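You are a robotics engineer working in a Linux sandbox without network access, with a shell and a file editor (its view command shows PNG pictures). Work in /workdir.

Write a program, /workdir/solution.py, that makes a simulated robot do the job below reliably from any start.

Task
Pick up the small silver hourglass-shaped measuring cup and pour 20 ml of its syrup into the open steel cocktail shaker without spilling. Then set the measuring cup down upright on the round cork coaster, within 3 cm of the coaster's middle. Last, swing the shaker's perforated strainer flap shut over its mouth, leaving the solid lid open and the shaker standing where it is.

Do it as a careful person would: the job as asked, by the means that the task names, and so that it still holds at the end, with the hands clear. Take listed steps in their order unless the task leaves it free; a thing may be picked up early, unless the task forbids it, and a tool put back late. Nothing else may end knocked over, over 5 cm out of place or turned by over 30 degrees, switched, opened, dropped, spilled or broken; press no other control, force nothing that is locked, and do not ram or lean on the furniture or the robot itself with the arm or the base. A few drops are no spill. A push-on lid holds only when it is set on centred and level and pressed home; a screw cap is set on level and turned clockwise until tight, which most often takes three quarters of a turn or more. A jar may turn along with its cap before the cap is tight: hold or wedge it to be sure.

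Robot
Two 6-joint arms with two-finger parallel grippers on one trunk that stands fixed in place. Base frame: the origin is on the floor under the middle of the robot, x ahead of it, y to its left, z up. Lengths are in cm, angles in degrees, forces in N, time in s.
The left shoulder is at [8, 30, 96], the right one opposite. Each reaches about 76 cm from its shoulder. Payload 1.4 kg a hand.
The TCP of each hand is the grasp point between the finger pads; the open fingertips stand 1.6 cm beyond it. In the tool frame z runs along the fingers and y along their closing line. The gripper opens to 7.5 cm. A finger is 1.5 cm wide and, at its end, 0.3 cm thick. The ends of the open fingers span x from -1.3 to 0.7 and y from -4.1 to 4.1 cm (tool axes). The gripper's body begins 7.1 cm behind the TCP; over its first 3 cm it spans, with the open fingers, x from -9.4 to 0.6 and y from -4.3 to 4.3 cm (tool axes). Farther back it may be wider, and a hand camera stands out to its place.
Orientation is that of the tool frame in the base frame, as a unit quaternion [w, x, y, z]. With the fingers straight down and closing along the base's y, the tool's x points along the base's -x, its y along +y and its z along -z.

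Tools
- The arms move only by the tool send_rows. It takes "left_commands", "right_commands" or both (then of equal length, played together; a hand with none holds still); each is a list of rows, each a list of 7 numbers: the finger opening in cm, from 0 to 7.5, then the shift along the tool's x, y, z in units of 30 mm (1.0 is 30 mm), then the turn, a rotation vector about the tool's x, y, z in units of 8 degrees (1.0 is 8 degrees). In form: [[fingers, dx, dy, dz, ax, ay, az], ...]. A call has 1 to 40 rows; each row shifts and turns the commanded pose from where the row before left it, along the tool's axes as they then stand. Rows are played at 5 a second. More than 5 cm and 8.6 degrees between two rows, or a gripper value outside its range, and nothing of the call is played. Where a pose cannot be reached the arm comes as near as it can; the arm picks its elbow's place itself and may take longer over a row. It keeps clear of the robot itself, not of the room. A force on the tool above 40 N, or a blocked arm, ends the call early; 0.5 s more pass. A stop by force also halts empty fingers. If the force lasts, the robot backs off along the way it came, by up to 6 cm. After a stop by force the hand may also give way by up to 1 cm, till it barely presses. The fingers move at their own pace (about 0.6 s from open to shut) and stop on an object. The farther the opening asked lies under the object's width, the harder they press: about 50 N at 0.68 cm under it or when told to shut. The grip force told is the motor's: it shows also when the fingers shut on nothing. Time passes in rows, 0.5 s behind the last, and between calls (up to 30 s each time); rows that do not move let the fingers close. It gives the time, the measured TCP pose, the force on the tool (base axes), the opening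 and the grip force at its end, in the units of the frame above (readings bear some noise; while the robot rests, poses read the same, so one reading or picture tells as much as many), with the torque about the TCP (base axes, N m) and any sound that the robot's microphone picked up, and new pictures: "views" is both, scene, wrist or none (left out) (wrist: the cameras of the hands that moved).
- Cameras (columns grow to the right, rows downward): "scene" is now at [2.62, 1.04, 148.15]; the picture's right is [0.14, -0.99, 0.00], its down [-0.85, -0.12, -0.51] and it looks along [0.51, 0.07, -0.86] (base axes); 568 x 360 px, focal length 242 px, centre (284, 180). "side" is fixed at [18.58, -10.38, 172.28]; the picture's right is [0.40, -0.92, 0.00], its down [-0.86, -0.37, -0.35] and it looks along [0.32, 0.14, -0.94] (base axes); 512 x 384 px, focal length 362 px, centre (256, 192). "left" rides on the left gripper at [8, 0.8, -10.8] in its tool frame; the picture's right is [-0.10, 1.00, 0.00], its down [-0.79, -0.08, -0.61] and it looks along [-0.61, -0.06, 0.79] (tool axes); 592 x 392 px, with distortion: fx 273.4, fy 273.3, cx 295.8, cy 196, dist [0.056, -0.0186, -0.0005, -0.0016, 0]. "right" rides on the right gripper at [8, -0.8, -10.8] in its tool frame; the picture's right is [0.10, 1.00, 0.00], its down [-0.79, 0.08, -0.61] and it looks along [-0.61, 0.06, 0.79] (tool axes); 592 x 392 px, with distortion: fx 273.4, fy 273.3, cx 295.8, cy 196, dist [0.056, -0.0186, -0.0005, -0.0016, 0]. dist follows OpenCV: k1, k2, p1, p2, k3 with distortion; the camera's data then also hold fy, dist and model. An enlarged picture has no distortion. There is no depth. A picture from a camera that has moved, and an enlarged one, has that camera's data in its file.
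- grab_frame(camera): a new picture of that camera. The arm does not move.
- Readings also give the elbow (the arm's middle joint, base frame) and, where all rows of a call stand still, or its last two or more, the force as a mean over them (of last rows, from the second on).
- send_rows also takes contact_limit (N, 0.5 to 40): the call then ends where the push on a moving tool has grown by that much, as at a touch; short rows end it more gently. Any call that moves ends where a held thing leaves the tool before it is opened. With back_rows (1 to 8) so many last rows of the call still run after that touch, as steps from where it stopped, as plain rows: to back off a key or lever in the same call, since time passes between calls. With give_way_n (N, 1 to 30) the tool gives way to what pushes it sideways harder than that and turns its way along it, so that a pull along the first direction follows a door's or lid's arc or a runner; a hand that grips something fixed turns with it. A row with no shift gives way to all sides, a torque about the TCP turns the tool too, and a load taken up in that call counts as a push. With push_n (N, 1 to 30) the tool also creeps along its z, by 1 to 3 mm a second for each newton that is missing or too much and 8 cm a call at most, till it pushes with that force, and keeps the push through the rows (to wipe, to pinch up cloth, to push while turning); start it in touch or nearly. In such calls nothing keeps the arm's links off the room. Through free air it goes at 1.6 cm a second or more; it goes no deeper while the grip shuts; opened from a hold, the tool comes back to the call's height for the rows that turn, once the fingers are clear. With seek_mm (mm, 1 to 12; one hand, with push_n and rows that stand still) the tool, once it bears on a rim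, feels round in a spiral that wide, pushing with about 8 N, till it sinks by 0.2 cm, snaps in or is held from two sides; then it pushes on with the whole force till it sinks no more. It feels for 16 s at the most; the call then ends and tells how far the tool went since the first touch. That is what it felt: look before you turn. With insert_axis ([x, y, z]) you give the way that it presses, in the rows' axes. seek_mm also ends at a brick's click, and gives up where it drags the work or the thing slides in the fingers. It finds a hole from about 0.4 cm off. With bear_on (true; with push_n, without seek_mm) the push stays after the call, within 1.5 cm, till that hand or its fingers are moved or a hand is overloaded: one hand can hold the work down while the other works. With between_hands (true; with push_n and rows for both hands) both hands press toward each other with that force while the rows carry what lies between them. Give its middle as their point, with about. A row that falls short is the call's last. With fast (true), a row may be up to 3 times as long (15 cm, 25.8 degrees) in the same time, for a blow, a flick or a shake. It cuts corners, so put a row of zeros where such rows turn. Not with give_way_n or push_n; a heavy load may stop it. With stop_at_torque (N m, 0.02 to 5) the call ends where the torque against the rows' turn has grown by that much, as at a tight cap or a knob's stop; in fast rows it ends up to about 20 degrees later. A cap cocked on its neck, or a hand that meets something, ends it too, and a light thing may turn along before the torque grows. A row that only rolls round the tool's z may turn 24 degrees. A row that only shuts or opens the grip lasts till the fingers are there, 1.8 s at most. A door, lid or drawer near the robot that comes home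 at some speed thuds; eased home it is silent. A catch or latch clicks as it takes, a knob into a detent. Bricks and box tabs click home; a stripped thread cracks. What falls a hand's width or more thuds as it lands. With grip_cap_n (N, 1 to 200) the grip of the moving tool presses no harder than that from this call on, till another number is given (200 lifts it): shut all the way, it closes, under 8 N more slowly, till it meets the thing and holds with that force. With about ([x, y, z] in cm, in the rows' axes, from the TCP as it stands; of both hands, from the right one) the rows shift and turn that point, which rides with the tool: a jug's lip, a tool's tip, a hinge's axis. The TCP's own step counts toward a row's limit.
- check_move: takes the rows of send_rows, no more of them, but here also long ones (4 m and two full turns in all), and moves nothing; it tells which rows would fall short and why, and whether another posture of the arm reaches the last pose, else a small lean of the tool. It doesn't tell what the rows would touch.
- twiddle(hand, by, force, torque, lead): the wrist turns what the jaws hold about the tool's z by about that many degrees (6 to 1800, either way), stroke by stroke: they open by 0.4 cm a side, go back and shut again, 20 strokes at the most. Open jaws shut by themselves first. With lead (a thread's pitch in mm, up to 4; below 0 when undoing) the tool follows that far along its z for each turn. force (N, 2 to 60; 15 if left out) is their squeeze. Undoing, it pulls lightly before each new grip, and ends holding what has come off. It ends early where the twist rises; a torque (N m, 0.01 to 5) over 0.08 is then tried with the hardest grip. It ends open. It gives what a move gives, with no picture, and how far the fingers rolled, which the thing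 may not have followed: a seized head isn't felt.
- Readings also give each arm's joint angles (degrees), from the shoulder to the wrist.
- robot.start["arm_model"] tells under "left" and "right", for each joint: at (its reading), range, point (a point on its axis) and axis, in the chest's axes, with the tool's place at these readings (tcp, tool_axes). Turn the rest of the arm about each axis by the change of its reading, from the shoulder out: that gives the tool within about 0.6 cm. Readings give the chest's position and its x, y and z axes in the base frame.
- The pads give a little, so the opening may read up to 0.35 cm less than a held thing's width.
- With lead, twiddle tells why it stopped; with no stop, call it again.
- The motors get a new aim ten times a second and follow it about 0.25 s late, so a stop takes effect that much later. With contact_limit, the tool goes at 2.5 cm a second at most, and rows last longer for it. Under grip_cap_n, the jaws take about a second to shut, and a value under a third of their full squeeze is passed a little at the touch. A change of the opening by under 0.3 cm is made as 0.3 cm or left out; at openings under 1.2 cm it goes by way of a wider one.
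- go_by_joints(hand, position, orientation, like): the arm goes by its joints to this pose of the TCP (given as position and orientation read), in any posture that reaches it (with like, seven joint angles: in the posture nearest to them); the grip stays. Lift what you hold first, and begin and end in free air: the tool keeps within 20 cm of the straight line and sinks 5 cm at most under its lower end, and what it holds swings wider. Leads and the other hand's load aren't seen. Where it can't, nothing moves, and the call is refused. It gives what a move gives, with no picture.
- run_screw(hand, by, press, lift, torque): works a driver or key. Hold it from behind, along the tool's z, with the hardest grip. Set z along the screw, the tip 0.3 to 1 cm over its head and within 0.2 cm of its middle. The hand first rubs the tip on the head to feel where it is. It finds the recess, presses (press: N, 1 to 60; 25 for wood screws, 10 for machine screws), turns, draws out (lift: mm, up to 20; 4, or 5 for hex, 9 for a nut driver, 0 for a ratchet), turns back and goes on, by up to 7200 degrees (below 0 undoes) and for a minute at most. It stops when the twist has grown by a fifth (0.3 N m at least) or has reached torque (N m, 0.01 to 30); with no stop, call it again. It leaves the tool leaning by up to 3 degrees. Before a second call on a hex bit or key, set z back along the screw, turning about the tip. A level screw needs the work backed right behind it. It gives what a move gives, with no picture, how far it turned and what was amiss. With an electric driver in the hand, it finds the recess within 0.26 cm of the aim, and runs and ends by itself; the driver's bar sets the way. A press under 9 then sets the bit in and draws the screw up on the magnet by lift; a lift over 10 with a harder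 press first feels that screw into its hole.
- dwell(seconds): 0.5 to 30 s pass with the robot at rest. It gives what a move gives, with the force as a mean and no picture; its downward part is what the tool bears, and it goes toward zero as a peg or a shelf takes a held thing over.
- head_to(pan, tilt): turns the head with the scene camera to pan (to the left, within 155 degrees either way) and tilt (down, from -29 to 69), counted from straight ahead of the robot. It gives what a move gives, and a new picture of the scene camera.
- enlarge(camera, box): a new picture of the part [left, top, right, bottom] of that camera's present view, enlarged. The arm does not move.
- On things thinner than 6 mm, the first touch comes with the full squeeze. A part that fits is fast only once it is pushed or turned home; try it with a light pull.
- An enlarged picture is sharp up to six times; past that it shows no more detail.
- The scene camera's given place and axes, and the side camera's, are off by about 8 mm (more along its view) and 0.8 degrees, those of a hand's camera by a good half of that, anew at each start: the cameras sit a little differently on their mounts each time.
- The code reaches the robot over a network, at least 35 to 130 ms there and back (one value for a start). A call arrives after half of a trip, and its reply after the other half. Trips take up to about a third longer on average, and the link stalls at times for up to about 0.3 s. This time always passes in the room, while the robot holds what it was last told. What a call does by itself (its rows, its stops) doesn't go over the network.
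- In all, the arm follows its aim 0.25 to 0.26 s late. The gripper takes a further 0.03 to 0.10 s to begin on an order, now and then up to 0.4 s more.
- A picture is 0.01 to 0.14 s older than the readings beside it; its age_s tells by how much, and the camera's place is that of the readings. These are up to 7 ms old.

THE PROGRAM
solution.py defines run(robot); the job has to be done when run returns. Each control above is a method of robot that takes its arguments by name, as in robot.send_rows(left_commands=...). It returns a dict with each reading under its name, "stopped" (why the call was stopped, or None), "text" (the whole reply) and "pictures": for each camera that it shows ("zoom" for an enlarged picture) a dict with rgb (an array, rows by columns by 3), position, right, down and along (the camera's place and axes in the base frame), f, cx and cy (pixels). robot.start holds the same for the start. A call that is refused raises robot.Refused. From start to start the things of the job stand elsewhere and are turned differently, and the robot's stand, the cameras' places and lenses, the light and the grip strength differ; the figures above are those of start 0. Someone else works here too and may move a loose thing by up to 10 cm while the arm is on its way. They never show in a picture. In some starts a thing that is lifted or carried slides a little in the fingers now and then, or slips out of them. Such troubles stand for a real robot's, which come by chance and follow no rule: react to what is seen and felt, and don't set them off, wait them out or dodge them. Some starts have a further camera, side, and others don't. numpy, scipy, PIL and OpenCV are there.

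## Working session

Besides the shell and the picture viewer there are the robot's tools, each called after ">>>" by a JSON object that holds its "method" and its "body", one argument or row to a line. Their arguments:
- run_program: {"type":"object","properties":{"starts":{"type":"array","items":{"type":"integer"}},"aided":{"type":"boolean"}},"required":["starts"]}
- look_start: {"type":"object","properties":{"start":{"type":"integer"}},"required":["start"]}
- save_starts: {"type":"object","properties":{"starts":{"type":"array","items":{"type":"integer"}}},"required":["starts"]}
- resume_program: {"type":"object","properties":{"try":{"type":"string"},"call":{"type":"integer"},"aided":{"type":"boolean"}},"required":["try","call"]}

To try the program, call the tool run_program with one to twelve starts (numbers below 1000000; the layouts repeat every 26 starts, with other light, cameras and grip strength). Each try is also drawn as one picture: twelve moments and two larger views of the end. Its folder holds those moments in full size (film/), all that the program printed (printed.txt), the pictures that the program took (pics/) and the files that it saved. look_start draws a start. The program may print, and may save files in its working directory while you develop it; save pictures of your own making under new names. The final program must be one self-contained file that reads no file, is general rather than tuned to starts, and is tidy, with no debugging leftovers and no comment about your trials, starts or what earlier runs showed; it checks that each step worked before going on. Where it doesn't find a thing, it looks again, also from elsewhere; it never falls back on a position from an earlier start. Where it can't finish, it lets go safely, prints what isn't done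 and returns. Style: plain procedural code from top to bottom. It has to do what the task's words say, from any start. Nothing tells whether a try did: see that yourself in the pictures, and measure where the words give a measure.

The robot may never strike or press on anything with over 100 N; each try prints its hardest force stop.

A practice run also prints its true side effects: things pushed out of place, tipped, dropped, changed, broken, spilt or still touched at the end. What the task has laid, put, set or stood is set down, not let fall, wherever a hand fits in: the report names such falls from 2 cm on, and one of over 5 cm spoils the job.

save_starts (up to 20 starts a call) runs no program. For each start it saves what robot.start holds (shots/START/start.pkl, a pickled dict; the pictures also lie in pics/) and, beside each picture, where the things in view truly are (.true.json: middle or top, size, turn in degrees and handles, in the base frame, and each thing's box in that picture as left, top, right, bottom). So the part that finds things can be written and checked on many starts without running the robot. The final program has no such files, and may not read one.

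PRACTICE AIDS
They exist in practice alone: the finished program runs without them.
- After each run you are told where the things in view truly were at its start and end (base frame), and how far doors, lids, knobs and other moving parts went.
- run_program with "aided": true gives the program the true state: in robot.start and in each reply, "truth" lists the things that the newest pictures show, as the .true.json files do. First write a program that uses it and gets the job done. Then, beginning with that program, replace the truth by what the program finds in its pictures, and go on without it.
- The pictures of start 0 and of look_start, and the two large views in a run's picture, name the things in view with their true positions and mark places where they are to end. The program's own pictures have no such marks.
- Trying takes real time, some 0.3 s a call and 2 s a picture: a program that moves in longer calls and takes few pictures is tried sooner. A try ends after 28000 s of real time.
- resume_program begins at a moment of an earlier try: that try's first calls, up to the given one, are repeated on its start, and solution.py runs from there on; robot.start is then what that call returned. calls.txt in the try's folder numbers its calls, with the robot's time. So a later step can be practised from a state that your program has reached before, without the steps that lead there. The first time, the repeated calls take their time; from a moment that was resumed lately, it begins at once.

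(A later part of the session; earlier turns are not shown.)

```bash
cd /workdir && cat parts/00_head.py parts/10_geometry.py parts/20_vision.py
```

```text
"""Pour 20 ml from the measuring cup into the shaker, set the cup on the coaster, shut the strainer flap.

Lengths are in cm and angles in degrees. Poses are pairs (position, axes).
"""
import cv2
import numpy as np
from scipy.ndimage import grey_erosion, map_coordinates, minimum_filter
from scipy.spatial.transform import Rotation

FORWARD, LEFT, UP = np.eye(3)
ORIGIN = np.zeros(3), np.eye(3)
SIDE = {"left": 1, "right": -1}
OTHER = {"left": "right", "right": "left"}
DOSE = 20.0

# The measuring cup: outer radius over height.
CUP_Z = [0.0, 3.35, 3.55, 8.8]
CUP_R = [1.86, 0.885, 0.885, 2.17]
CUP_HEIGHT = CUP_Z[-1]
# Two ways to hold it: the TCP in the cup's frame, the fingers' pitch and their opening on it. By the rim it can be taken
# anywhere. Round the waist it can't slide out, but the hand's camera then has to hang past the worktop's edge.
RIM = (0.4, 0.0, 5.9), 30.0, 4.05
WAIST = (0.2, 0.0, 2.5), 20.0, 2.65
GRIP_FORCE = 25
LOST_WIDTH = 1.2
# The hand's way from a standing cup, as (back, up); the yaws that it may have there; the heights at which it may carry.
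STAND_OFF = (0, 2.5), (4.5, 3.0), (9.0, 5.0)
YAWS = np.arange(-120, 121, 10)
LIFTS = np.arange(2.2, 28, 5)
CARRY_STEPS = np.array(list(np.ndindex(3, 3, 3, 3))) - 1
CARRY_EFFORT = 0.15 * np.linalg.norm(CARRY_STEPS * [1, 1, 1, 0.5], axis=1)
# The syrup in ml at levels in the cup, and how much of it the cup keeps at tilts.
LEVELS = [3.7, 4.5, 5.0, 5.5, 6.0, 6.5, 7.0, 7.5, 8.0, 8.5]
VOLUMES = [0.0, 2.3, 4.2, 6.6, 9.5, 12.9, 16.8, 21.4, 26.6, 32.5]
KEPT = [0.0, 1.2, 5.0, 9.7, 16.8]
KEPT_TILTS = [84, 76, 69, 60, 45]
POUR_TILTS = np.array([0.0, 18, 30, 42, 54, 66, 78])

# The shaker. Azimuths count from the strainer's hinge.
SHAKER_RADIUS = 3.4
SHAKER_HEIGHT = 15.8
HINGE_RADIUS = 4.2
HANDLE_AZIMUTH = 50.0
LID_AZIMUTH = 100.0
FLAP_OPEN = 102.0
# A flap's radius, its disc's and its tab's offset from the hinge, the tab's half width and where it begins.
STRAINER_SHAPE = 3.14, -0.24, 0.18, 0.8, 8.0
LID_SHAPE = 3.45, 0.17, 0.45, 1.03, 7.6
# The handle's blocks: outer radius, half width, lower and upper end.
HANDLE_BLOCKS = (6.55, 2.0, -SHAKER_HEIGHT, -6.05), (6.05, 1.65, -6.05, -1.1)
# Where a fingertip may push the strainer: the distance from the hinge, the offset along it, and a cost for the risk of missing.
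PUSH_SPOTS = np.array([(4.2, 0, 0), (5.8, 0, 0.02), (4.4, -1.6, 0.03), (4.4, 1.6, 0.03), (7.2, 0, 0.08),
                       (8.3, 0, 0.15), (8.6, -0.35, 0.3), (8.6, 0.35, 0.3)])

COASTER_RADIUS = 5.0
COASTER_HEIGHT = 0.6
TOP_HALF = (27.0, 23.0)
TOP_HEIGHT = 72.0
# For each thing: its origin's height over the top, the height and radius of a ball round it, and the least quality of a fit.
THINGS = {"shaker": (SHAKER_HEIGHT, -3.0, 14.5, 0.35), "cup": (0.0, 4.4, 7.0, 0.53),
          "coaster": (COASTER_HEIGHT, 0.0, 7.5, 0.55), "glass": (0.0, 3.0, 6.5, 0.5)}

# The arms.
UPPER_ARM = 26.4
FOREARM = 25.23
LINK = 7.38
WRIST_TO_TCP = np.array([4.34, 0.0, 16.7])
ARM_RADIUS = 4.5
FINGER_EDGES = [
    (0.84, -3.97, 0.78, 0.82, -4.37, -1.37), (0.85, -4.44, -1.67, 0.86, -6.0, -5.42),
    (0.93, -5.88, -6.37, 0.91, -4.28, -6.35), (0.75, -3.66, 0.27, 0.84, -3.99, -5.72),
    (-1.99, -3.87, 0.23, -5.23, -3.93, -4.24), (0.56, -6.01, -6.41, -1.24, -6.02, -6.4),
    (0.11, -2.99, -7.17, 0.1, -0.29, -7.15), (0.85, 3.95, 0.78, 0.81, 4.38, -1.37),
    (0.83, 4.47, -1.65, 0.8, 6.04, -5.4), (0.81, 0.78, -6.51, 0.81, 4.07, -6.49),
    (0.77, 3.64, 0.27, 0.84, 3.99, -5.72), (-2.19, 3.83, 0.12, -4.31, 3.91, -2.86)]


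class Trouble(Exception):
    """A step has not worked."""


# ---------------------------------------------------------------- geometry


def unit(v):
    return v / np.linalg.norm(v, axis=-1, keepdims=True)


def heading(azimuth):
    a = np.radians(azimuth)
    return np.array([np.cos(a), np.sin(a), 0.0])


def azimuth_of(v):
    return np.degrees(np.arctan2(v[1], v[0]))


def wrap(angle):
    return (angle + 180) % 360 - 180


def turn(vector):
    """Rotation matrix of a rotation vector in degrees."""
    return cv2.Rodrigues(np.radians(np.asarray(vector, float)))[0]


def turn_between(R0, R1):
    """Rotation vector in degrees from R0 to R1, in R0's axes."""
    return Rotation.from_matrix(R0.T @ R1).as_rotvec(degrees=True)


def tool_axes(yaw, pitch, roll=0.0):
    """Tool frame whose fingers point to an azimuth and down by a pitch."""
    return turn(yaw * UP) @ turn([0, 90 + pitch, 0]) @ turn(roll * UP)


def angle_between(a, b):
    return np.degrees(np.arccos(np.clip(unit(a) @ unit(b), -1, 1)))


def leaning_to(axis):
    """Smallest rotation that takes the vertical to this axis."""
    v = np.cross(UP, axis)
    return turn(v / max(np.linalg.norm(v), 1e-9) * angle_between(UP, axis))


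def compose(a, b):
    """Poses are pairs (position, axes); b is given in a's frame."""
    return a[0] + a[1] @ b[0], a[1] @ b[1]


def inverse(a):
    return -a[1].T @ a[0], a[1].T


def placed(pose, points):
    return pose[0] + points @ pose[1].T


def shifted(pose, by):
    return pose[0] + by, pose[1]


def between(a, b, step, angle):
    """Evenly spaced poses after a, up to and including b."""
    w = turn_between(a[1], b[1])
    n = int(max(1, np.ceil(np.linalg.norm(b[0] - a[0]) / step), np.ceil(np.linalg.norm(w) / angle)))
    return [(a[0] + (b[0] - a[0]) * k / n, a[1] @ turn(w * k / n)) for k in range(1, n + 1)]


def grid(*axes):
    return np.stack(np.meshgrid(*axes, indexing="ij"), -1).reshape(-1, len(axes))


def span(half, step):
    return np.arange(-int(half / step), int(half / step) + 1) * step


# ---------------------------------------------------------------- fitting outlines to pictures


def project(pic, X):
    d = np.asarray(X) - pic["position"]
    depth = np.maximum(d @ pic["along"], 1e-3)
    x, y = d @ pic["right"] / depth, d @ pic["down"] / depth
    if "dist" in pic:
        r2 = np.minimum(x * x + y * y, 2.5)
        k = 1 + pic["dist"][0] * r2 + pic["dist"][1] * r2 * r2
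        x, y = x * k, y * k
    return np.stack([pic["cx"] + pic["f"] * x, pic["cy"] + pic["f"] * y], -1)


def ray_of(pic, pixel):
    """Lines of sight through pixels of a picture without distortion."""
    xy = (np.asarray(pixel, float) - [pic["cx"], pic["cy"]]) / pic["f"]
    return unit(pic["along"] + xy @ np.array([pic["right"], pic["down"]]))


def size_of(pic):
    return np.array(pic["rgb"].shape[1::-1])


def in_view(pic, X, border=3):
    u = project(pic, X)
    inside = (u >= border).all(-1) & (u < size_of(pic) - border).all(-1)
    return inside & (sample(pic["mask"], u) == 0) if "mask" in pic else inside


def moved_camera(pic, pose):
    out = dict(pic, position=pose[0] + pose[1] @ pic["position"])
    out.update({k: pose[1] @ pic[k] for k in ("right", "down", "along")})
    return out


def sample(image, u):
    return map_coordinates(image, [u[..., 1], u[..., 0]], order=1, mode="nearest")


def gradient(pic):
    """Brightness gradient in units of the picture's own grain."""
    if "gradient" not in pic:
        g = cv2.GaussianBlur(np.sqrt(pic["rgb"].astype(np.float32).mean(2) + 6), (0, 0), 0.9)
        gx, gy = cv2.Sobel(g, cv2.CV_32F, 1, 0) / 8, cv2.Sobel(g, cv2.CV_32F, 0, 1) / 8
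        grain = max(np.median(np.hypot(gx, gy)), 0.02)
        pic["gradient"] = [a * (1 - pic.get("mask", 0)) / grain for a in (gx, gy)]
    return pic["gradient"]


def edge_field(pic, spread):
    """Direction of the edges round each pixel, as a vector at twice their angle."""
    if ("field", spread) not in pic:
        gx, gy = gradient(pic)
        power = gx * gx + gy * gy + 25
        c, s = (cv2.GaussianBlur(a / power, (0, 0), spread) for a in (gx * gx - gy * gy, 2 * gx * gy))
        field = np.stack([c, s], -1) / (np.hypot(c, s) + 0.6 / spread ** 0.5)[..., None]
        pic["field", spread] = np.pad(field, ((1, 1), (1, 1), (0, 0)))
    return pic["field", spread]


def edge_normals(pic, P, T):
    t = unit(project(pic, P + 0.01 * T) - project(pic, P) + 1e-12)
    return np.stack([-t[:, 1], t[:, 0]], -1)


def edge_scores(pic, P, T, shifts, spread):
    """How well the outline, points P with tangents T, lies on edges after each of the shifts."""
    field = edge_field(pic, spread)
    n = edge_normals(pic, P + shifts.mean(0), T)
    wanted = np.stack([n[:, 0] ** 2 - n[:, 1] ** 2, 2 * n[:, 0] * n[:, 1]], -1).astype(np.float32)
    scores = []
    for part in np.array_split(shifts, len(shifts) // 2000 + 1):
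        u = np.clip(np.rint(project(pic, P + part[:, None])) + 1, 0, size_of(pic) + 1).astype(int)
        scores.append(np.einsum("hpk,pk->h", field[u[..., 1], u[..., 0]], wanted))
    return np.concatenate(scores) / len(P)


def best_few(scores, places, apart, count):
    scores, picks = scores.copy(), []
    while len(picks) < count and np.isfinite(scores.max()):
        picks.append(scores.argmax())
        scores[np.linalg.norm(places - places[picks[-1]], axis=1) < apart] = -np.inf
    return picks


def outline_at(pic, outline, pose):
    """The parts of an outline that show in the picture with the thing at this pose."""
    p, R = pose
    P, T = outline((pic["position"] - p) @ R)
    return P @ R.T + p, T @ R.T


def refine(pic, outline, pose, slack, reaches=(6, 4, 3, 2, 2)):
    """Pull an outline onto the edges near it. Slack is how far it may turn about x, y and z.

    Gives the pose and the share of the outline that lies on edges.
    """
    gx, gy = gradient(pic)
    stiffness = 1 / np.maximum(np.r_[1.0, 1.0, 1.0, slack], 1e-3) ** 2
    total, quality = np.zeros(6), 0.0
    for reach in reaches:
        P, T = outline_at(pic, outline, pose)
        seen = in_view(pic, P)
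        if seen.sum() < 25:
            return pose, 0.0
        P, T = P[seen], T[seen]
        u, n, middle = project(pic, P), edge_normals(pic, P, T), P.mean(0)
        steps = span(reach, 0.25)
        sx, sy = (sample(g, u[:, None] + n[:, None] * steps[:, None]) for g in (gx, gy))
        edge = np.maximum(np.abs(sx * n[:, :1] + sy * n[:, 1:]) - np.abs(sx * n[:, 1:] - sy * n[:, :1]), 0)
        peak = np.pad(edge[:, 1:-1] * ((edge[:, 1:-1] >= edge[:, :-2]) & (edge[:, 1:-1] > edge[:, 2:])), ((0, 0), (1, 1)))
        pick = (peak / (peak + 4) * np.exp(-0.85 * (steps / reach) ** 2)).argmax(1)
        offset, strength = steps[pick], peak[np.arange(len(P)), pick] ** 2
        weight = strength / (strength + 9)
        motions = list(np.eye(3)) + [np.radians(np.cross(a, P - middle)) for a in np.eye(3)]
        J = np.stack([((project(pic, P + 1e-3 * m) - u) * n).sum(1) * 1e3 for m in motions], 1)
        x = np.zeros(6)
        for _ in range(5):
            w = 0.15 * weight / (1 + ((offset - J @ x) / (0.35 * reach)) ** 2) ** 2
            x = np.linalg.solve(J.T @ (J * w[:, None]) + np.diag(stiffness), J.T @ (w * offset) - stiffness * total)
        total += x
        pose = middle + x[:3] + turn(x[3:]) @ (pose[0] - middle), turn(x[3:]) @ pose[1]
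        quality = np.sum(weight * (np.abs(offset - J @ x) < 1.2)) / max(len(P), 0.45 * len(seen))
    return pose, quality


def best_fit(fits):
    return max(fits, key=lambda fit: fit[1])


def locate(pic, outline, pose, across, deep, slack, turns=((0, 0, 0),), tries=6):
    """Search for an outline round a pose: across and along the line of sight, and turned in the given ways."""
    guesses, scores, places = [], [], []
    middle = outline_at(pic, outline, pose)[0].mean(0)
    distance = np.linalg.norm(middle - pic["position"])
    pixel, ray = distance / pic["f"], (middle - pic["position"]) / distance
    side = unit(np.cross(pic["down"], ray))
    for k, w in enumerate(turns):
        turned = middle + turn(w) @ (pose[0] - middle), turn(w) @ pose[1]
        P, T = outline_at(pic, outline, turned)
        zoom_per_cm = P.std(0).max() * 1.7 / distance
        G = grid(span(across, 3 * pixel), span(across, 3 * pixel), span(deep, 3.5 * pixel / zoom_per_cm))
        shifts = G @ np.array([side, np.cross(ray, side), ray])
        score = edge_scores(pic, P[::2], T[::2], shifts, 2.5)
        for i in best_few(score, G * [1, 1, zoom_per_cm], 7 * pixel, tries):
            guesses.append(shifted(turned, shifts[i]))
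            scores.append(score[i])
    pose, quality = best_fit(refine(pic, outline, guesses[i], slack) for i in np.argsort(scores)[::-1][:tries])
    return best_fit([(pose, quality), refine(pic, outline, pose, slack, (5, 3, 2, 2))])


# ---------------------------------------------------------------- outlines of the things


def ring(centre, radius, step, a=FORWARD, b=LEFT, start=0, end=360):
    count = max(4, int(np.radians(end - start) * radius / step))
    t = np.radians(start + (end - start) * (np.arange(count)[:, None] + 0.5) / count)
    return centre + radius * (np.cos(t) * a + np.sin(t) * b), np.cos(t) * b - np.sin(t) * a


def line(a, b, step):
    a, b = np.array(a, float), np.array(b, float)
    count = max(2, int(np.linalg.norm(b - a) / step))
    return a + (np.arange(count)[:, None] + 0.5) / count * (b - a), np.tile(unit(b - a), (count, 1))


def polygon(corners, step):
    return [line(corners[i - 1], corners[i], step) for i in range(len(corners))]


def cone_sides(z0, r0, z1, r1, eye, step):
    cosine = (r0 + (r1 - r0) / (z1 - z0) * (eye[2] - z0)) / max(np.hypot(eye[0], eye[1]), 1e-6)
    if abs(cosine) >= 1:
        return []
    sides = [heading(azimuth_of(eye) + s * np.degrees(np.arccos(cosine))) for s in (-1, 1)]
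    return [line(r0 * d + z0 * UP, r1 * d + z1 * UP, step) for d in sides]


def joined(parts):
    return tuple(np.vstack(x) for x in zip(*parts))


def unhidden(parts, eye, solid, depth):
    P, T = joined(parts)
    clear = ~solid(P[:, None] + unit(eye - P)[:, None] * np.arange(0.15, depth, 0.2)[:, None]).any(1)
    return P[clear], T[clear]


def cup_outline(eye):
    """The cup's frame has its origin in the middle of the foot."""
    parts = [ring(z * UP, r, step) for z, r, step in zip(CUP_Z, CUP_R, (0.1, 0.2, 0.2, 0.1))]
    parts += cone_sides(CUP_Z[0], CUP_R[0], CUP_Z[1], CUP_R[1], eye, 0.2)
    parts += cone_sides(CUP_Z[2], CUP_R[2], CUP_Z[3], CUP_R[3], eye, 0.2)
    return unhidden(parts, eye, inside_cup, 9)


def inside_cup(Q):
    return np.hypot(Q[..., 0], Q[..., 1]) < np.interp(Q[..., 2], CUP_Z, CUP_R, left=-1, right=-1) - 0.01


def flap_frame(azimuth, opening):
    """Hinge point, direction to the tab, outer normal and hinge axis of a flap, from the shaker's mouth."""
    out, a = heading(azimuth), np.radians(opening)
    return HINGE_RADIUS * out, np.sin(a) * UP - np.cos(a) * out, np.cos(a) * UP + np.sin(a) * out, heading(azimuth + 90)


def flap_parts(azimuth, opening):
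    """The outlines of a flap's disc and of its tab."""
    radius, lift, tab_lift, tab_half, tab_start = LID_SHAPE if azimuth else STRAINER_SHAPE
    hinge, up, normal, axis = flap_frame(azimuth, opening)
    corners = (tab_start, -1), (tab_start, 1), (9.4, 1), (9.4, -1)
    tab = polygon([hinge + tab_lift * normal + u * up + s * tab_half * axis for u, s in corners], 0.3)
    return [ring(hinge + HINGE_RADIUS * up + lift * normal, radius, 0.3, up, axis), joined(tab)]


def inside_shaker(Q, opening):
    z, radial, lateral = Q[..., 2], Q @ heading(HANDLE_AZIMUTH), np.abs(Q @ heading(HANDLE_AZIMUTH + 90))
    inside = (Q[..., 0] ** 2 + Q[..., 1] ** 2 < 3.3 ** 2) & (z < -0.3)
    for far, half, _, high in HANDLE_BLOCKS:
        inside |= (radial > 3.5) & (radial < far - 0.03) & (lateral < half - 0.03) & (z < high - 0.03)
    for azimuth, angle, (radius, lift, *_) in (0, opening, STRAINER_SHAPE), (LID_AZIMUTH, FLAP_OPEN, LID_SHAPE):
        hinge, up, normal, _ = flap_frame(azimuth, angle)
        d = Q - (hinge + HINGE_RADIUS * up + lift * normal)
        inside |= (np.abs(d @ normal) < 0.11) & (np.einsum("...k,...k->...", d, d) < (radius - 0.3) ** 2)
    return inside


def shaker_outline(eye, opening=FLAP_OPEN):
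    """The shaker's frame has its origin in the middle of the mouth and x toward the strainer's hinge."""
    parts = [ring(0.05 * UP, 3.36, 0.3), ring(-15.1 * UP, 3.3, 0.35), ring(-SHAKER_HEIGHT * UP, 3.3, 0.8)]
    parts += cone_sides(-15, 3.35, -0.3, 3.35, eye, 0.4) + flap_parts(0, opening) + flap_parts(LID_AZIMUTH, FLAP_OPEN)
    parts += [line(3.35 * heading(a) - 13.45 * UP, 3.35 * heading(a) - 2.35 * UP, 0.4) for a in (175.3, 226.6)]
    parts += [ring(z * UP, 3.35, 0.4, start=175.3, end=226.6) for z in (-13.45, -2.35)]
    out, side = heading(HANDLE_AZIMUTH), heading(HANDLE_AZIMUTH + 90)
    for far, half, low, high in HANDLE_BLOCKS:
        corners = np.array([r * out + s * half * side for r, s in ((3.45, -1), (far, -1), (far, 1), (3.45, 1))])
        parts += polygon(corners + high * UP, 0.5) + [line(c + low * UP, c + high * UP, 0.5) for c in corners]
    return unhidden(parts, eye, lambda Q: inside_shaker(Q, opening), 16)


def tin_outline(eye):
    """What shows of the shaker whichever way it is turned."""
    return joined([ring(0.05 * UP, 3.36, 0.4), ring(-SHAKER_HEIGHT * UP, 3.3, 0.4, start=azimuth_of(eye) - 90, end=azimuth_of(eye) + 90)]
                  + cone_sides(-15, 3.35, -0.3, 3.35, eye, 0.6))


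def coaster_outline(eye):
    return ring(0 * UP, COASTER_RADIUS, 0.25)


def glass_outline(eye):
    return joined([ring(6 * UP, 2.45, 0.25), ring(0 * UP, 1.75, 0.6)] + cone_sides(0, 1.75, 6, 2.45, eye, 0.5))


def top_outline(eye):
    """The worktop and the cabinet beside it. The frame is in the top's middle, with x toward the wall."""
    x, y = TOP_HALF
    parts = polygon([(x, y, 0), (-x, y, 0), (-x, -y, 0), (x, -y, 0)], 1.0)
    return joined(parts + [line((-18, -32.6, 14), (26, -32.6, 14), 1.5)])


def finger_outline(hand):
    """The edges of the open fingers that the hand's camera sees, in the tool frame."""
    P, T = joined([line(e[:3], e[3:], 0.15) for e in FINGER_EDGES])
    mirror = [1, SIDE[hand], 1]
    return lambda eye: (P * mirror, T * mirror)


def outline_of(scene, name):
    return {"cup": cup_outline, "coaster": coaster_outline, "glass": glass_outline,
            "shaker": lambda eye: shaker_outline(eye, scene["opening"])}[name]


# ---------------------------------------------------------------- reading the syrup's level and the strainer's angle


def peak_of(values, places):
    k = values.argmax()
    weights = np.maximum(values - values[k] / 2, 0) * (np.abs(np.arange(len(values)) - k) < 7)
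    return weights @ places / max(weights.sum(), 1e-9), values[k]


def syrup_level(pic, cup, highest):
    """The height in the cup at which its far inner wall turns dark, and the strength of that edge."""
    eye = placed(inverse(cup), pic["position"])
    z = np.arange(highest, 3.6, -0.02)
    around = np.array([heading(azimuth_of(-eye) + a) for a in span(50, 2)])
    wall = (np.interp(z, CUP_Z, CUP_R) - 0.06)[:, None, None] * around + z[:, None, None] * UP
    shade = sample(np.log(pic["rgb"].mean(2) + 10), project(pic, placed(cup, wall)))
    return peak_of(np.median(shade[:-8] - shade[8:], 1), z[4:-4])


def strainer_angle(pic, shaker):
    """The angle at which the strainer's disc and tab lie best on edges, and how well they do."""
    eye, angles, scores = placed(inverse(shaker), pic["position"]), np.arange(-2, 107, 1.0), []
    shifts = grid(span(0.1, 0.1), span(0.1, 0.1), [0.0])
    for angle in angles:
        score = 0
        for part in flap_parts(0, angle):
            P, T = unhidden([part], eye, lambda Q: inside_shaker(Q, angle), 16)
            if len(P):
                share = len(P) / max(len(P), 0.6 * len(part[0]))
                score = score + share * edge_scores(pic, placed(shaker, P), T @ shaker[1].T, shifts, 1.2) / 2
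        scores.append(np.max(score))
    return max(angles[np.argmax(scores)], 0), max(scores)
```

```bash
cd /workdir && cat parts/30_arm.py parts/40_model.py parts/50_survey.py
```

```text
# ---------------------------------------------------------------- moving


def read_pose(reply, hand):
    w, x, y, z = reply[hand + "_orientation"]
    return np.array(reply[hand + "_position"], float), Rotation.from_quat([x, y, z, w]).as_matrix()


def new_arm(robot, hand):
    """What is known of an arm. Its camera's true seat is taken from where the fingers show."""
    pose = read_pose(robot.start, hand)
    view = moved_camera(robot.start["pictures"][hand], inverse(pose))
    seat, quality = locate(dict(view), finger_outline(hand), ORIGIN, 1.6, 3.0, [0.3] * 3)
    return {"hand": hand, "aim": pose, "pose": pose, "lead": ORIGIN, "opening": 7.5, "width": 7.5, "cup": None,
            "way_back": [], "view": view, "seat": inverse(seat) if quality > 0.45 else ORIGIN}


def rows_along(start, poses, opening):
    rows = []
    for pose in poses:
        shift, twist = (pose[0] - start[0]) @ start[1], turn_between(start[1], pose[1])
        rows.append([float(v) for v in (opening, *(shift / 3), *(twist / 8))])
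        start = pose
    return rows


def play(robot, arm, poses, **options):
    """Go through poses, one a row, and check that the arm got there."""
    hand = arm["hand"]
    for first in range(0, len(poses), 40):
        part = poses[first:first + 40]
        reply = robot.send_rows(**{hand + "_commands": rows_along(arm["aim"], part, arm["opening"])}, **options)
        arm["aim"], arm["pose"], arm["width"] = part[-1], read_pose(reply, hand), reply[hand + "_gripper_width"]
        LOG("rows", hand, len(part), reply)
        if (reply["stopped"] or np.linalg.norm(arm["pose"][0] - arm["aim"][0]) > 3.5
                or np.linalg.norm(turn_between(arm["pose"][1], arm["aim"][1])) > 8):
            arm["aim"], arm["lead"] = arm["pose"], ORIGIN
            raise Trouble(f"the {hand} arm didn't get through: {reply['stopped'] or 'it fell short'}")


def move(robot, arm, waypoints, step=2.0, angle=6.0, rest=1):
    """Go on straight lines through waypoints, with a gentle start and stop. The aim leads as last trimmed."""
    poses = [arm["aim"]]
    for p, R in waypoints:
        poses += between(poses[-1], (p + arm["lead"][0], arm["lead"][1] @ R), step / 4, angle / 4)
    marks, last = [0], len(poses) - 1
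    while marks[-1] < last:
        marks.append(marks[-1] + min(4, len(marks), (last - marks[-1] + 2) // 2, last - marks[-1]))
    play(robot, arm, [poses[k] for k in marks[1:]] + poses[-1:] * rest)


def trim(robot, arm, goal, within=0.25, angle=1.0):
    """Let the aim lead by as much as the soft joints leave the hand short of its goal."""
    for _ in range(4):
        miss, twist = goal[0] - arm["pose"][0], goal[1] @ turn_between(arm["pose"][1], goal[1])
        if np.linalg.norm(miss) < within and np.linalg.norm(twist) < angle:
            return
        lead = arm["lead"][0] + 0.8 * miss, turn_between(np.eye(3), arm["lead"][1]) + 0.8 * twist
        arm["lead"] = np.clip(lead[0], -1.8, 1.8), turn(np.clip(lead[1], -3, 3))
        move(robot, arm, [goal])


def go_to(robot, arm, goal, step=1.2, **exactness):
    move(robot, arm, [goal], step)
    trim(robot, arm, goal, **exactness)


def press_down(robot, arm, height):
    """Sink in small steps till the hand stops following; that should be with the TCP near this height."""
    heights = [arm["pose"][0][2]]
    while heights[-1] > height - 2.0:
        play(robot, arm, [shifted(arm["aim"], -0.3 * UP)] * 2)
        heights.append(arm["pose"][0][2])
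        steps = 3 if heights[-1] < height + 0.7 else 6
        if len(heights) > steps and heights[-steps - 1] - heights[-1] < 0.1 * steps:
            LOG("pressed", np.array(heights) - height)
            return play(robot, arm, [shifted(arm["aim"], 0.15 * steps * UP)] * 2)
    raise Trouble("the hand found nothing to bear on")


def set_fingers(robot, arm, opening, rows=4, **options):
    if opening != arm["opening"]:
        arm["opening"] = opening
        play(robot, arm, [arm["aim"]] * rows, **options)


# ---------------------------------------------------------------- reach and clearance


def posture(hand, p, R):
    """For tool poses: the room left to the joints' limits (degrees) and points along the arm."""
    base = np.array([6.0, 30.0 * SIDE[hand], 96.0])
    wrist = p - R @ WRIST_TO_TCP
    out = unit((wrist - base) * [1, 1, 0])
    left = np.cross(UP, out)
    z = R[:, :, 2]
    link = np.arctan2((z * out).sum(1), z[:, 2]) % (2 * np.pi)
    swing = np.degrees(np.arcsin(np.clip((z * left).sum(1), -1, 1)))
    roll = np.degrees(np.arctan2((R[:, :, 0] * left).sum(1), (R[:, :, 1] * left).sum(1)))
    knuckle = wrist - LINK * (np.sin(link)[:, None] * out + np.cos(link)[:, None] * UP)
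    shoulder = base + 2 * out
    far, high = ((knuckle - shoulder) * out).sum(1), (knuckle - shoulder)[:, 2]
    length = np.hypot(far, high)
    bend = np.arccos(np.clip((length ** 2 - UPPER_ARM ** 2 - FOREARM ** 2) / (2 * UPPER_ARM * FOREARM), -1, 1))
    lean = np.arctan2(far, high) - np.arctan2(FOREARM * np.sin(bend), UPPER_ARM + FOREARM * np.cos(bend))
    elbow = shoulder + UPPER_ARM * (np.sin(lean)[:, None] * out + np.cos(lean)[:, None] * UP)
    spare = np.min([7 * (UPPER_ARM + FOREARM - 0.3 - length), 150 - np.degrees(bend),
                    86 - np.abs(np.degrees(link - lean - bend)), 80 - np.abs(swing), 114 - np.abs(roll)], 0)
    joints = [wrist, knuckle] + [knuckle + (elbow - knuckle) * t for t in (0.25, 0.5, 0.75, 1.0)]
    return spare, np.stack(joints, 1)


def finger_points(width, step=1.5):
    """Points along the edges of both fingers, in the tool frame."""
    z = np.arange(1.5, -6.1, -step)
    thick = np.interp(z, [-6.0, -1.4, 1.5], [2.3, 0.62, 0.3])
    back = np.interp(z, [-6.0, -4.2, 0.2, 1.5], [-9.0, -5.2, -2.0, -1.3])
    edges = (0.8 + 0 * z, thick), ((back + 0.8) / 2, 0.8 * thick), (back, 0.2 + 0.25 * thick)
    return np.vstack([np.stack([x, s * (width / 2 + y), z], 1) for s in (-1, 1) for x, y in edges])


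def body_points():
    """Points on the hull of the gripper's body and its camera, in the tool frame."""
    body = grid([-9.4, -6.1, -2.7], [-4.3, -1.5, 1.5, 4.3], [-7.1, -10.1])
    underside = grid([0.8], np.linspace(-4.3, 4.3, 6), [-6.4, -8.3, -10.1])
    motor = grid([-7.0, -1.7], [-2.3, 2.3], [-13.0])
    stalk = [(x, 0, -12.3) for x in (1.0, 3.5, 6.0)]
    camera = grid([8.0, 10.6], [-2.0, 2.0], [-11.0, -13.8])
    return np.vstack([body, underside, motor, stalk, camera])


def cup_points(pose, heights=(0, 6.0, CUP_HEIGHT)):
    """Points on the hull of the measuring cup."""
    return placed(pose, np.vstack([ring(z * UP, np.interp(z, CUP_Z, CUP_R), 1.3)[0] for z in heights]))


def hand_points(width, cup=None):
    """The hull of a hand and of the cup that it may hold."""
    return np.vstack([finger_points(width), body_points()] + ([] if cup is None else [cup_points(cup)]))


def outside_both(a, b):
    """Distance from a solid, given the distances along two of its independent directions."""
    return np.hypot(np.maximum(a, 0), np.maximum(b, 0)) + np.minimum(np.maximum(a, b), 0)


def outside_column(P, foot, radius, height):
    x, y, z = np.moveaxis(P - foot, -1, 0)
    return outside_both(np.hypot(x, y) - radius, np.abs(z - height / 2) - height / 2)


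def outside_flap(Q, azimuth, opening, radius, dome):
    hinge, up, normal, axis = flap_frame(azimuth, opening)
    u, s, w = ((Q - hinge) @ direction for direction in (up, axis, normal))
    off_centre = np.hypot(u - HINGE_RADIUS, s)
    disc = outside_both(off_centre - radius, np.maximum(-0.3 - w, w - 0.3 - dome * np.maximum(1 - off_centre ** 2 / radius ** 2, 0)))
    tab = outside_both(outside_both(np.abs(u - 8.2) - 1.2, np.abs(s) - 1.0), np.abs(w - 0.3) - 0.2)
    return np.minimum(disc, tab)


def outside_things(P, scene, ignore):
    """Distance of points from the furniture, the wall and its switch, the robot's deck and the things.

    With the top ignored, only what reaches below it has to keep away from its edges.
    """
    u, v, z = np.moveaxis(placed(inverse(scene["top"]), P), -1, 0)
    Q, foot = placed(inverse(scene["shaker"]), P), -SHAKER_HEIGHT * UP
    off_edge = outside_both(np.abs(u) - TOP_HALF[0], np.abs(v) - TOP_HALF[1])
    gaps = [np.where(z < 0.3, off_edge, 99) if "top" in ignore else outside_both(off_edge, z), outside_both(off_edge - 4, z + 6),
            27 - u, np.maximum(v + 22.5, 19 - u), np.maximum(v + 31, np.maximum(-27 - u, z - 15.5)),
            np.maximum(P[..., 0] - 16, P[..., 2] - 89), outside_flap(Q, LID_AZIMUTH, FLAP_OPEN, 3.5, 1.2)]
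    if "tin" not in ignore:
        gaps.append(outside_column(Q, foot, SHAKER_RADIUS, SHAKER_HEIGHT))
        gaps.append(outside_column(Q, foot + 5 * heading(HANDLE_AZIMUTH), 2.1, SHAKER_HEIGHT - 0.8))
    if "strainer" not in ignore:
        gaps.append(outside_flap(Q, 0, scene["opening"], 3.2, 0))
    if "glass" in scene:
        gaps.append(outside_column(P, scene["glass"][0], 2.7, 6))
    if "cup" in scene and "cup" not in ignore:
        gaps.append(outside_column(P, scene["cup"][0], CUP_R[-1], CUP_HEIGHT))
    return np.min(gaps, 0)


def merit(hand, poses, scene, points, gaps, ignore=()):
    """For each tool pose: below 0 if it is out of reach or too close to something, up to 1 if it is comfortable.

    Gaps are the least and the wanted clearance.
    """
    p, R = (np.array(x) for x in zip(*poses))
    spare, joints = posture(hand, p, R)
    rating = np.minimum(spare / 15, 1)
    near = np.flatnonzero(rating > -0.3)
    for part in np.array_split(near, len(near) // 500 + 1):
        P = p[part, None] + points @ R[part].transpose(0, 2, 1)
        other_hand = outside_column(P, parked(OTHER[hand])[0] - 2 * UP, 10, 32)
        gap = np.minimum(np.minimum(outside_things(P, scene, ignore), other_hand).min(1),
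                         outside_things(joints[part], scene, ignore).min(1) - ARM_RADIUS)
        rating[part] = np.minimum(rating[part], (gap - gaps[0]) / (gaps[1] - gaps[0]))
    return np.where(spare / 15 > -0.3, rating, rating - 5)


def cost_of(rating):
    return np.exp(-5 * np.maximum(rating, -3))


def parked(hand):
    return np.array([28.0, 34.0 * SIDE[hand], 95.0]), tool_axes(0, 80)


# ---------------------------------------------------------------- looking


def ball(centre, radius):
    return centre + radius * unit(grid([-1.0, 0, 1], [-1.0, 0, 1], [-1.0, 1]))


def round_about(name, place, more=0.0):
    _, middle, radius, _ = THINGS[name]
    return ball(place + middle * UP, radius + more)


def enlarged(robot, camera, view, points):
    """An enlarged picture of the part of a camera's view that holds the points."""
    size, u = size_of(view), project(view, points)
    low, high = np.clip(u.min(0), 0, size), np.clip(u.max(0), 0, size)
    half = size / 2 * np.clip(((high - low) / size).max(), 1 / 6, 1)
    middle = np.clip((low + high) / 2, half, size - half)
    box = [int(round(v)) for v in (*(middle - half), *(middle + half))]
    return dict(robot.enlarge(camera=camera, box=box)["pictures"]["zoom"])


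def turn_head(robot, direction):
    tilt = np.clip(angle_between(direction, UP) - 90, -25, 68)
    return dict(robot.head_to(pan=float(azimuth_of(direction)), tilt=float(tilt))["pictures"]["scene"])


def head_picture(robot, scene, points):
    """An enlarged picture of the head's camera, with its offset from the hands' readings allowed for."""
    pic = enlarged(robot, "scene", scene["view"], points - scene["offset"])
    return moved_camera(pic, (scene["offset"], np.eye(3)))


def hand_picture(robot, arm, points):
    """An enlarged picture of a hand's camera, with its seat allowed for."""
    seated = compose(arm["pose"], arm["seat"])
    pic = enlarged(robot, arm["hand"], moved_camera(arm["view"], seated), points)
    return moved_camera(pic, compose(seated, inverse(arm["pose"])))


def masked(pic, pose, parts):
    """A picture of a hand's camera, with the pixels marked that these parts of the hand and its load cover."""
    mask = np.zeros(pic["rgb"].shape[:2], np.uint8)
    for points in parts:
        pixels = np.clip(project(pic, placed(pose, points)), -9e3, 9e3)
        cv2.fillConvexPoly(mask, cv2.convexHull(np.int32(pixels)), 1)
    return dict(pic, mask=cv2.dilate(mask, np.ones((7, 7), np.uint8)))


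def in_the_way(arm):
    """The parts of a hand and its load that show in its camera; the gripper's body comes first."""
    load = [] if arm["cup"] is None else [cup_points(arm["cup"], heights) for heights in (CUP_Z[:2], CUP_Z[2:])]
    return [body_points()[:42], *np.split(finger_points(arm["width"]), 2), *load]


def cork_patches(pic):
    """Where a coaster would lie, for each patch of cork colour; the largest first."""
    rgb = cv2.GaussianBlur(pic["rgb"].astype(np.float32), (0, 0), 1.2) + 20
    yellow = (np.minimum(rgb[..., 0], rgb[..., 1]) - rgb[..., 2]) / rgb.sum(2)
    _, labels, stats, _ = cv2.connectedComponentsWithStats(np.uint8(yellow - np.median(yellow) > 0.052))
    places = []
    for k in np.argsort(-stats[1:, 4])[:3] + 1:
        rays = ray_of(pic, np.argwhere(labels == k)[:, ::-1])
        if len(rays) > 60:
            half_angle = 2 * np.sqrt(np.linalg.eigvalsh(np.cov(rays.T))[-1])
            places.append(pic["position"] + unit(rays.mean(0)) * COASTER_RADIUS / half_angle)
    return places


def fit_top(pic, coaster):
    """The pose of the worktop on which the coaster lies, and the quality of the fit."""
    level, guesses = coaster - COASTER_HEIGHT * UP, []
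    places = grid(span(TOP_HALF[0] - 2, 1.5), span(TOP_HALF[1] - 2, 1.5), [0.0])
    for yaw in azimuth_of(coaster) + span(100, 4):
        R = turn(yaw * UP)
        P, T = outline_at(pic, top_outline, (level, R))
        scores = edge_scores(pic, P[::2], T[::2], places @ R.T, 3.5)
        guesses.append((scores.max(), (level + R @ places[scores.argmax()], R)))
    guesses.sort(key=lambda guess: -guess[0])
    return best_fit(locate(pic, top_outline, pose, 3, 5, [0.01, 0.01, 3]) for _, pose in guesses[:4])


def find_top(robot):
    """Look round for the coaster and the worktop under it, and begin the scene with that."""
    pan, tilt = robot.start["head pan, tilt"]
    for by_pan, by_tilt in (0, 0), (30, 0), (-30, 0), (0, -20), (60, -10), (-60, -10):
        view = turn_head(robot, tool_axes(pan + by_pan, tilt + by_tilt)[:, 2])
        for place in cork_patches(view):
            top, quality = fit_top(view, place)
            if quality > 0.5:
                view = turn_head(robot, top[0] * [0.8, 0.8, 1] - view["position"])
                top, _ = locate(enlarged(robot, "scene", view, over_top(top)), top_outline, top, 2, 3, [0.01, 0.01, 3])
                offset = (TOP_HEIGHT - top[0][2]) * UP
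                return {"view": view, "offset": offset, "top": shifted(top, offset), "opening": FLAP_OPEN}
    raise Trouble("the worktop with the coaster is nowhere to be seen")


def over_top(top):
    return placed(top, grid([-TOP_HALF[0], TOP_HALF[0]], [-TOP_HALF[1], TOP_HALF[1]], [0, 24]))


def likely_places(pic, scene, name):
    """Where on the worktop a thing may stand, the likeliest first. A known one has not gone far."""
    outline, top = tin_outline if name == "shaker" else outline_of(scene, name), scene["top"]
    shifts = grid(span(4.6, 0.45), span(4.6, 0.45), [0.0]) @ top[1].T
    tiles = placed(top, grid(np.arange(-22.5, 23, 9), np.arange(-18, 19, 9), [THINGS[name][0]]))
    scores = np.hstack([edge_scores(pic, *outline_at(pic, outline, (tile, np.eye(3))), shifts, 1.5) for tile in tiles])
    places = (tiles[:, None] + shifts).reshape(-1, 3)
    if name in scene:
        scores[np.linalg.norm(places - scene[name][0], axis=1) > 15] = -np.inf
    return places[best_few(scores, places, 3, 2 if name in scene else 4)]


def fit_thing(pic, scene, name, place):
    """The pose of an upright thing near a place on the worktop, and the quality of the fit."""
    outline = outline_of(scene, name)
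    if name == "shaker":
        shifts, guesses = grid(span(1.8, 0.2), span(1.8, 0.2), [0.0]), []
        for R in (turn(azimuth * UP) for azimuth in range(0, 360, 12)):
            scores = edge_scores(pic, *outline_at(pic, outline, (place, R)), shifts, 2.0)
            guesses.append((scores.max(), (place + shifts[scores.argmax()], R)))
        guesses.sort(key=lambda guess: -guess[0])
        pose, quality = best_fit(refine(pic, outline, pose, [0.01, 0.01, 8]) for _, pose in guesses[:3])
    else:
        pose, quality = locate(pic, outline, (place, np.eye(3)), 1.5, 2.5, [0.01] * 3)
    height = place[2]
    if name == "cup" and "coaster" in scene and np.linalg.norm(place - scene["coaster"][0]) < COASTER_RADIUS:
        height += COASTER_HEIGHT
    ray = outline_at(pic, outline, pose)[0].mean(0) - pic["position"]
    return shifted(pose, ray * (height - pose[0][2]) / ray[2]), quality


def survey(take, scene, names):
    """Search the worktop for things, in pictures got by take(points). Those that don't show keep their last place.

    Gives for each thing that shows how far it is from there.
    """
    wide, found = take(over_top(scene["top"])), {}
    for name in names:
        for place in likely_places(wide, scene, name):
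            pose, quality = fit_thing(take(round_about(name, place)), scene, name, place)
            LOG("survey", name, pose[0], quality)
            if quality > THINGS[name][3]:
                found[name] = np.linalg.norm(pose[0] - scene[name][0]) if name in scene else 0.0
                scene[name] = pose
                break
    return found


def look_over(robot, scene, names):
    return survey(lambda points: head_picture(robot, scene, points), scene, names)


def sight(robot, arm, scene, name, reach):
    """Fit a thing in the hand's camera and bring the scene into line with it. False if it doesn't show there."""
    pic = masked(hand_picture(robot, arm, round_about(name, scene[name][0], reach - 1.5)), arm["pose"], in_the_way(arm))
    LOG("prior", scene[name], reach, scene["opening"], arm["pose"])
    leans = grid(*[span(reach, 4)] * 2) @ [pic["right"], pic["along"]]
    slack = [4, 4, 3 if name == "shaker" else 0.01]
    pose, quality = locate(pic, outline_of(scene, name), scene[name], reach, reach, slack, leans, 6 + len(leans))
    by = pose[0] - scene[name][0]
    LOG("sight", name, by, quality, pic, outline_of(scene, name), pose)
    if quality < 0.75 * THINGS[name][3] or np.linalg.norm(by) > 1.5 * reach:
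        return False
    scene.update({key: shifted(scene[key], by) for key in ("top", *THINGS) if key in scene})
    scene[name], scene["offset"] = pose, scene["offset"] + by
    return True


def fit_held_cup(pic, tool, way, last):
    """The cup's pose in the fingers, and the quality of the fit. It lies midway between them, but may have slid and swung."""
    def outline(eye):
        P, T = cup_outline(eye)
        free = (np.abs(P[:, 1]) < way[2] / 2) | (P[:, 2] < CUP_Z[1])
        return P[free], T[free]

    def rating(fit):
        pose, quality = fit
        moved = np.linalg.norm(placed(pose, pivot) - placed(last, pivot)) + angle_between(pose[1][:, 2], last[1][:, 2]) / 10
        return quality * len(outline_at(pic, outline, pose)[0]) ** 0.5 * (1 - 0.15 * np.tanh(moved))

    wanted, last = compose(tool, inverse(wanted_grip(way))), compose(tool, last)
    pivot, across = 2 * UP, tool[1][:, 1]
    upward = unit(np.cross(placed(wanted, CUP_Z[1] * UP) - pic["position"], across))
    shifts = grid(span(0.45, 0.06), span(0.4, 0.2), span(0.15, 0.075)) @ [upward, np.cross(across, upward), across]
    guesses = [last]
    for swing in np.arange(-6, 27, 1.5):
        R = turn(swing * across) @ wanted[1]
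        pose = placed(wanted, pivot) - R @ pivot, R
        guesses.append(shifted(pose, shifts[edge_scores(pic, *outline_at(pic, outline, pose), shifts, 1.5).argmax()]))
    fit = max((refine(pic, outline, pose, [1.5] * 3, (3, 2, 2, 2)) for pose in guesses), key=rating)
    if way == RIM and fit[1] < 0.58:
        fit = best_fit([fit, locate(pic, outline, last, 3.0, 2.0, [5] * 3, span(12, 6)[:, None] * across)])
    return fit


def check_grip(robot, arm):
    """Make sure that the cup is between the fingers, and find how it sits there."""
    if arm["width"] < LOST_WIDTH:
        raise Trouble("the cup has slipped out")
    middle = placed(arm["pose"], placed(arm["cup"], 4.4 * UP))
    pic = masked(hand_picture(robot, arm, ball(middle, 6.0)), arm["pose"], in_the_way(arm)[:1])
    LOG("prior", compose(arm["pose"], arm["cup"]), arm["pose"], arm["width"])
    fit, quality = fit_held_cup(pic, arm["pose"], arm["way"], arm["cup"])
    LOG("grip", compose(inverse(arm["pose"]), fit), quality, pic, cup_outline, fit)
    stirred, arm["held_width"] = abs(arm["width"] - arm["held_width"]) > 0.08, arm["width"]
    if quality > 0.42:
        arm["cup"] = compose(inverse(arm["pose"]), fit)
    elif stirred:
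        raise Trouble("the cup has shifted in the fingers and doesn't show")
```

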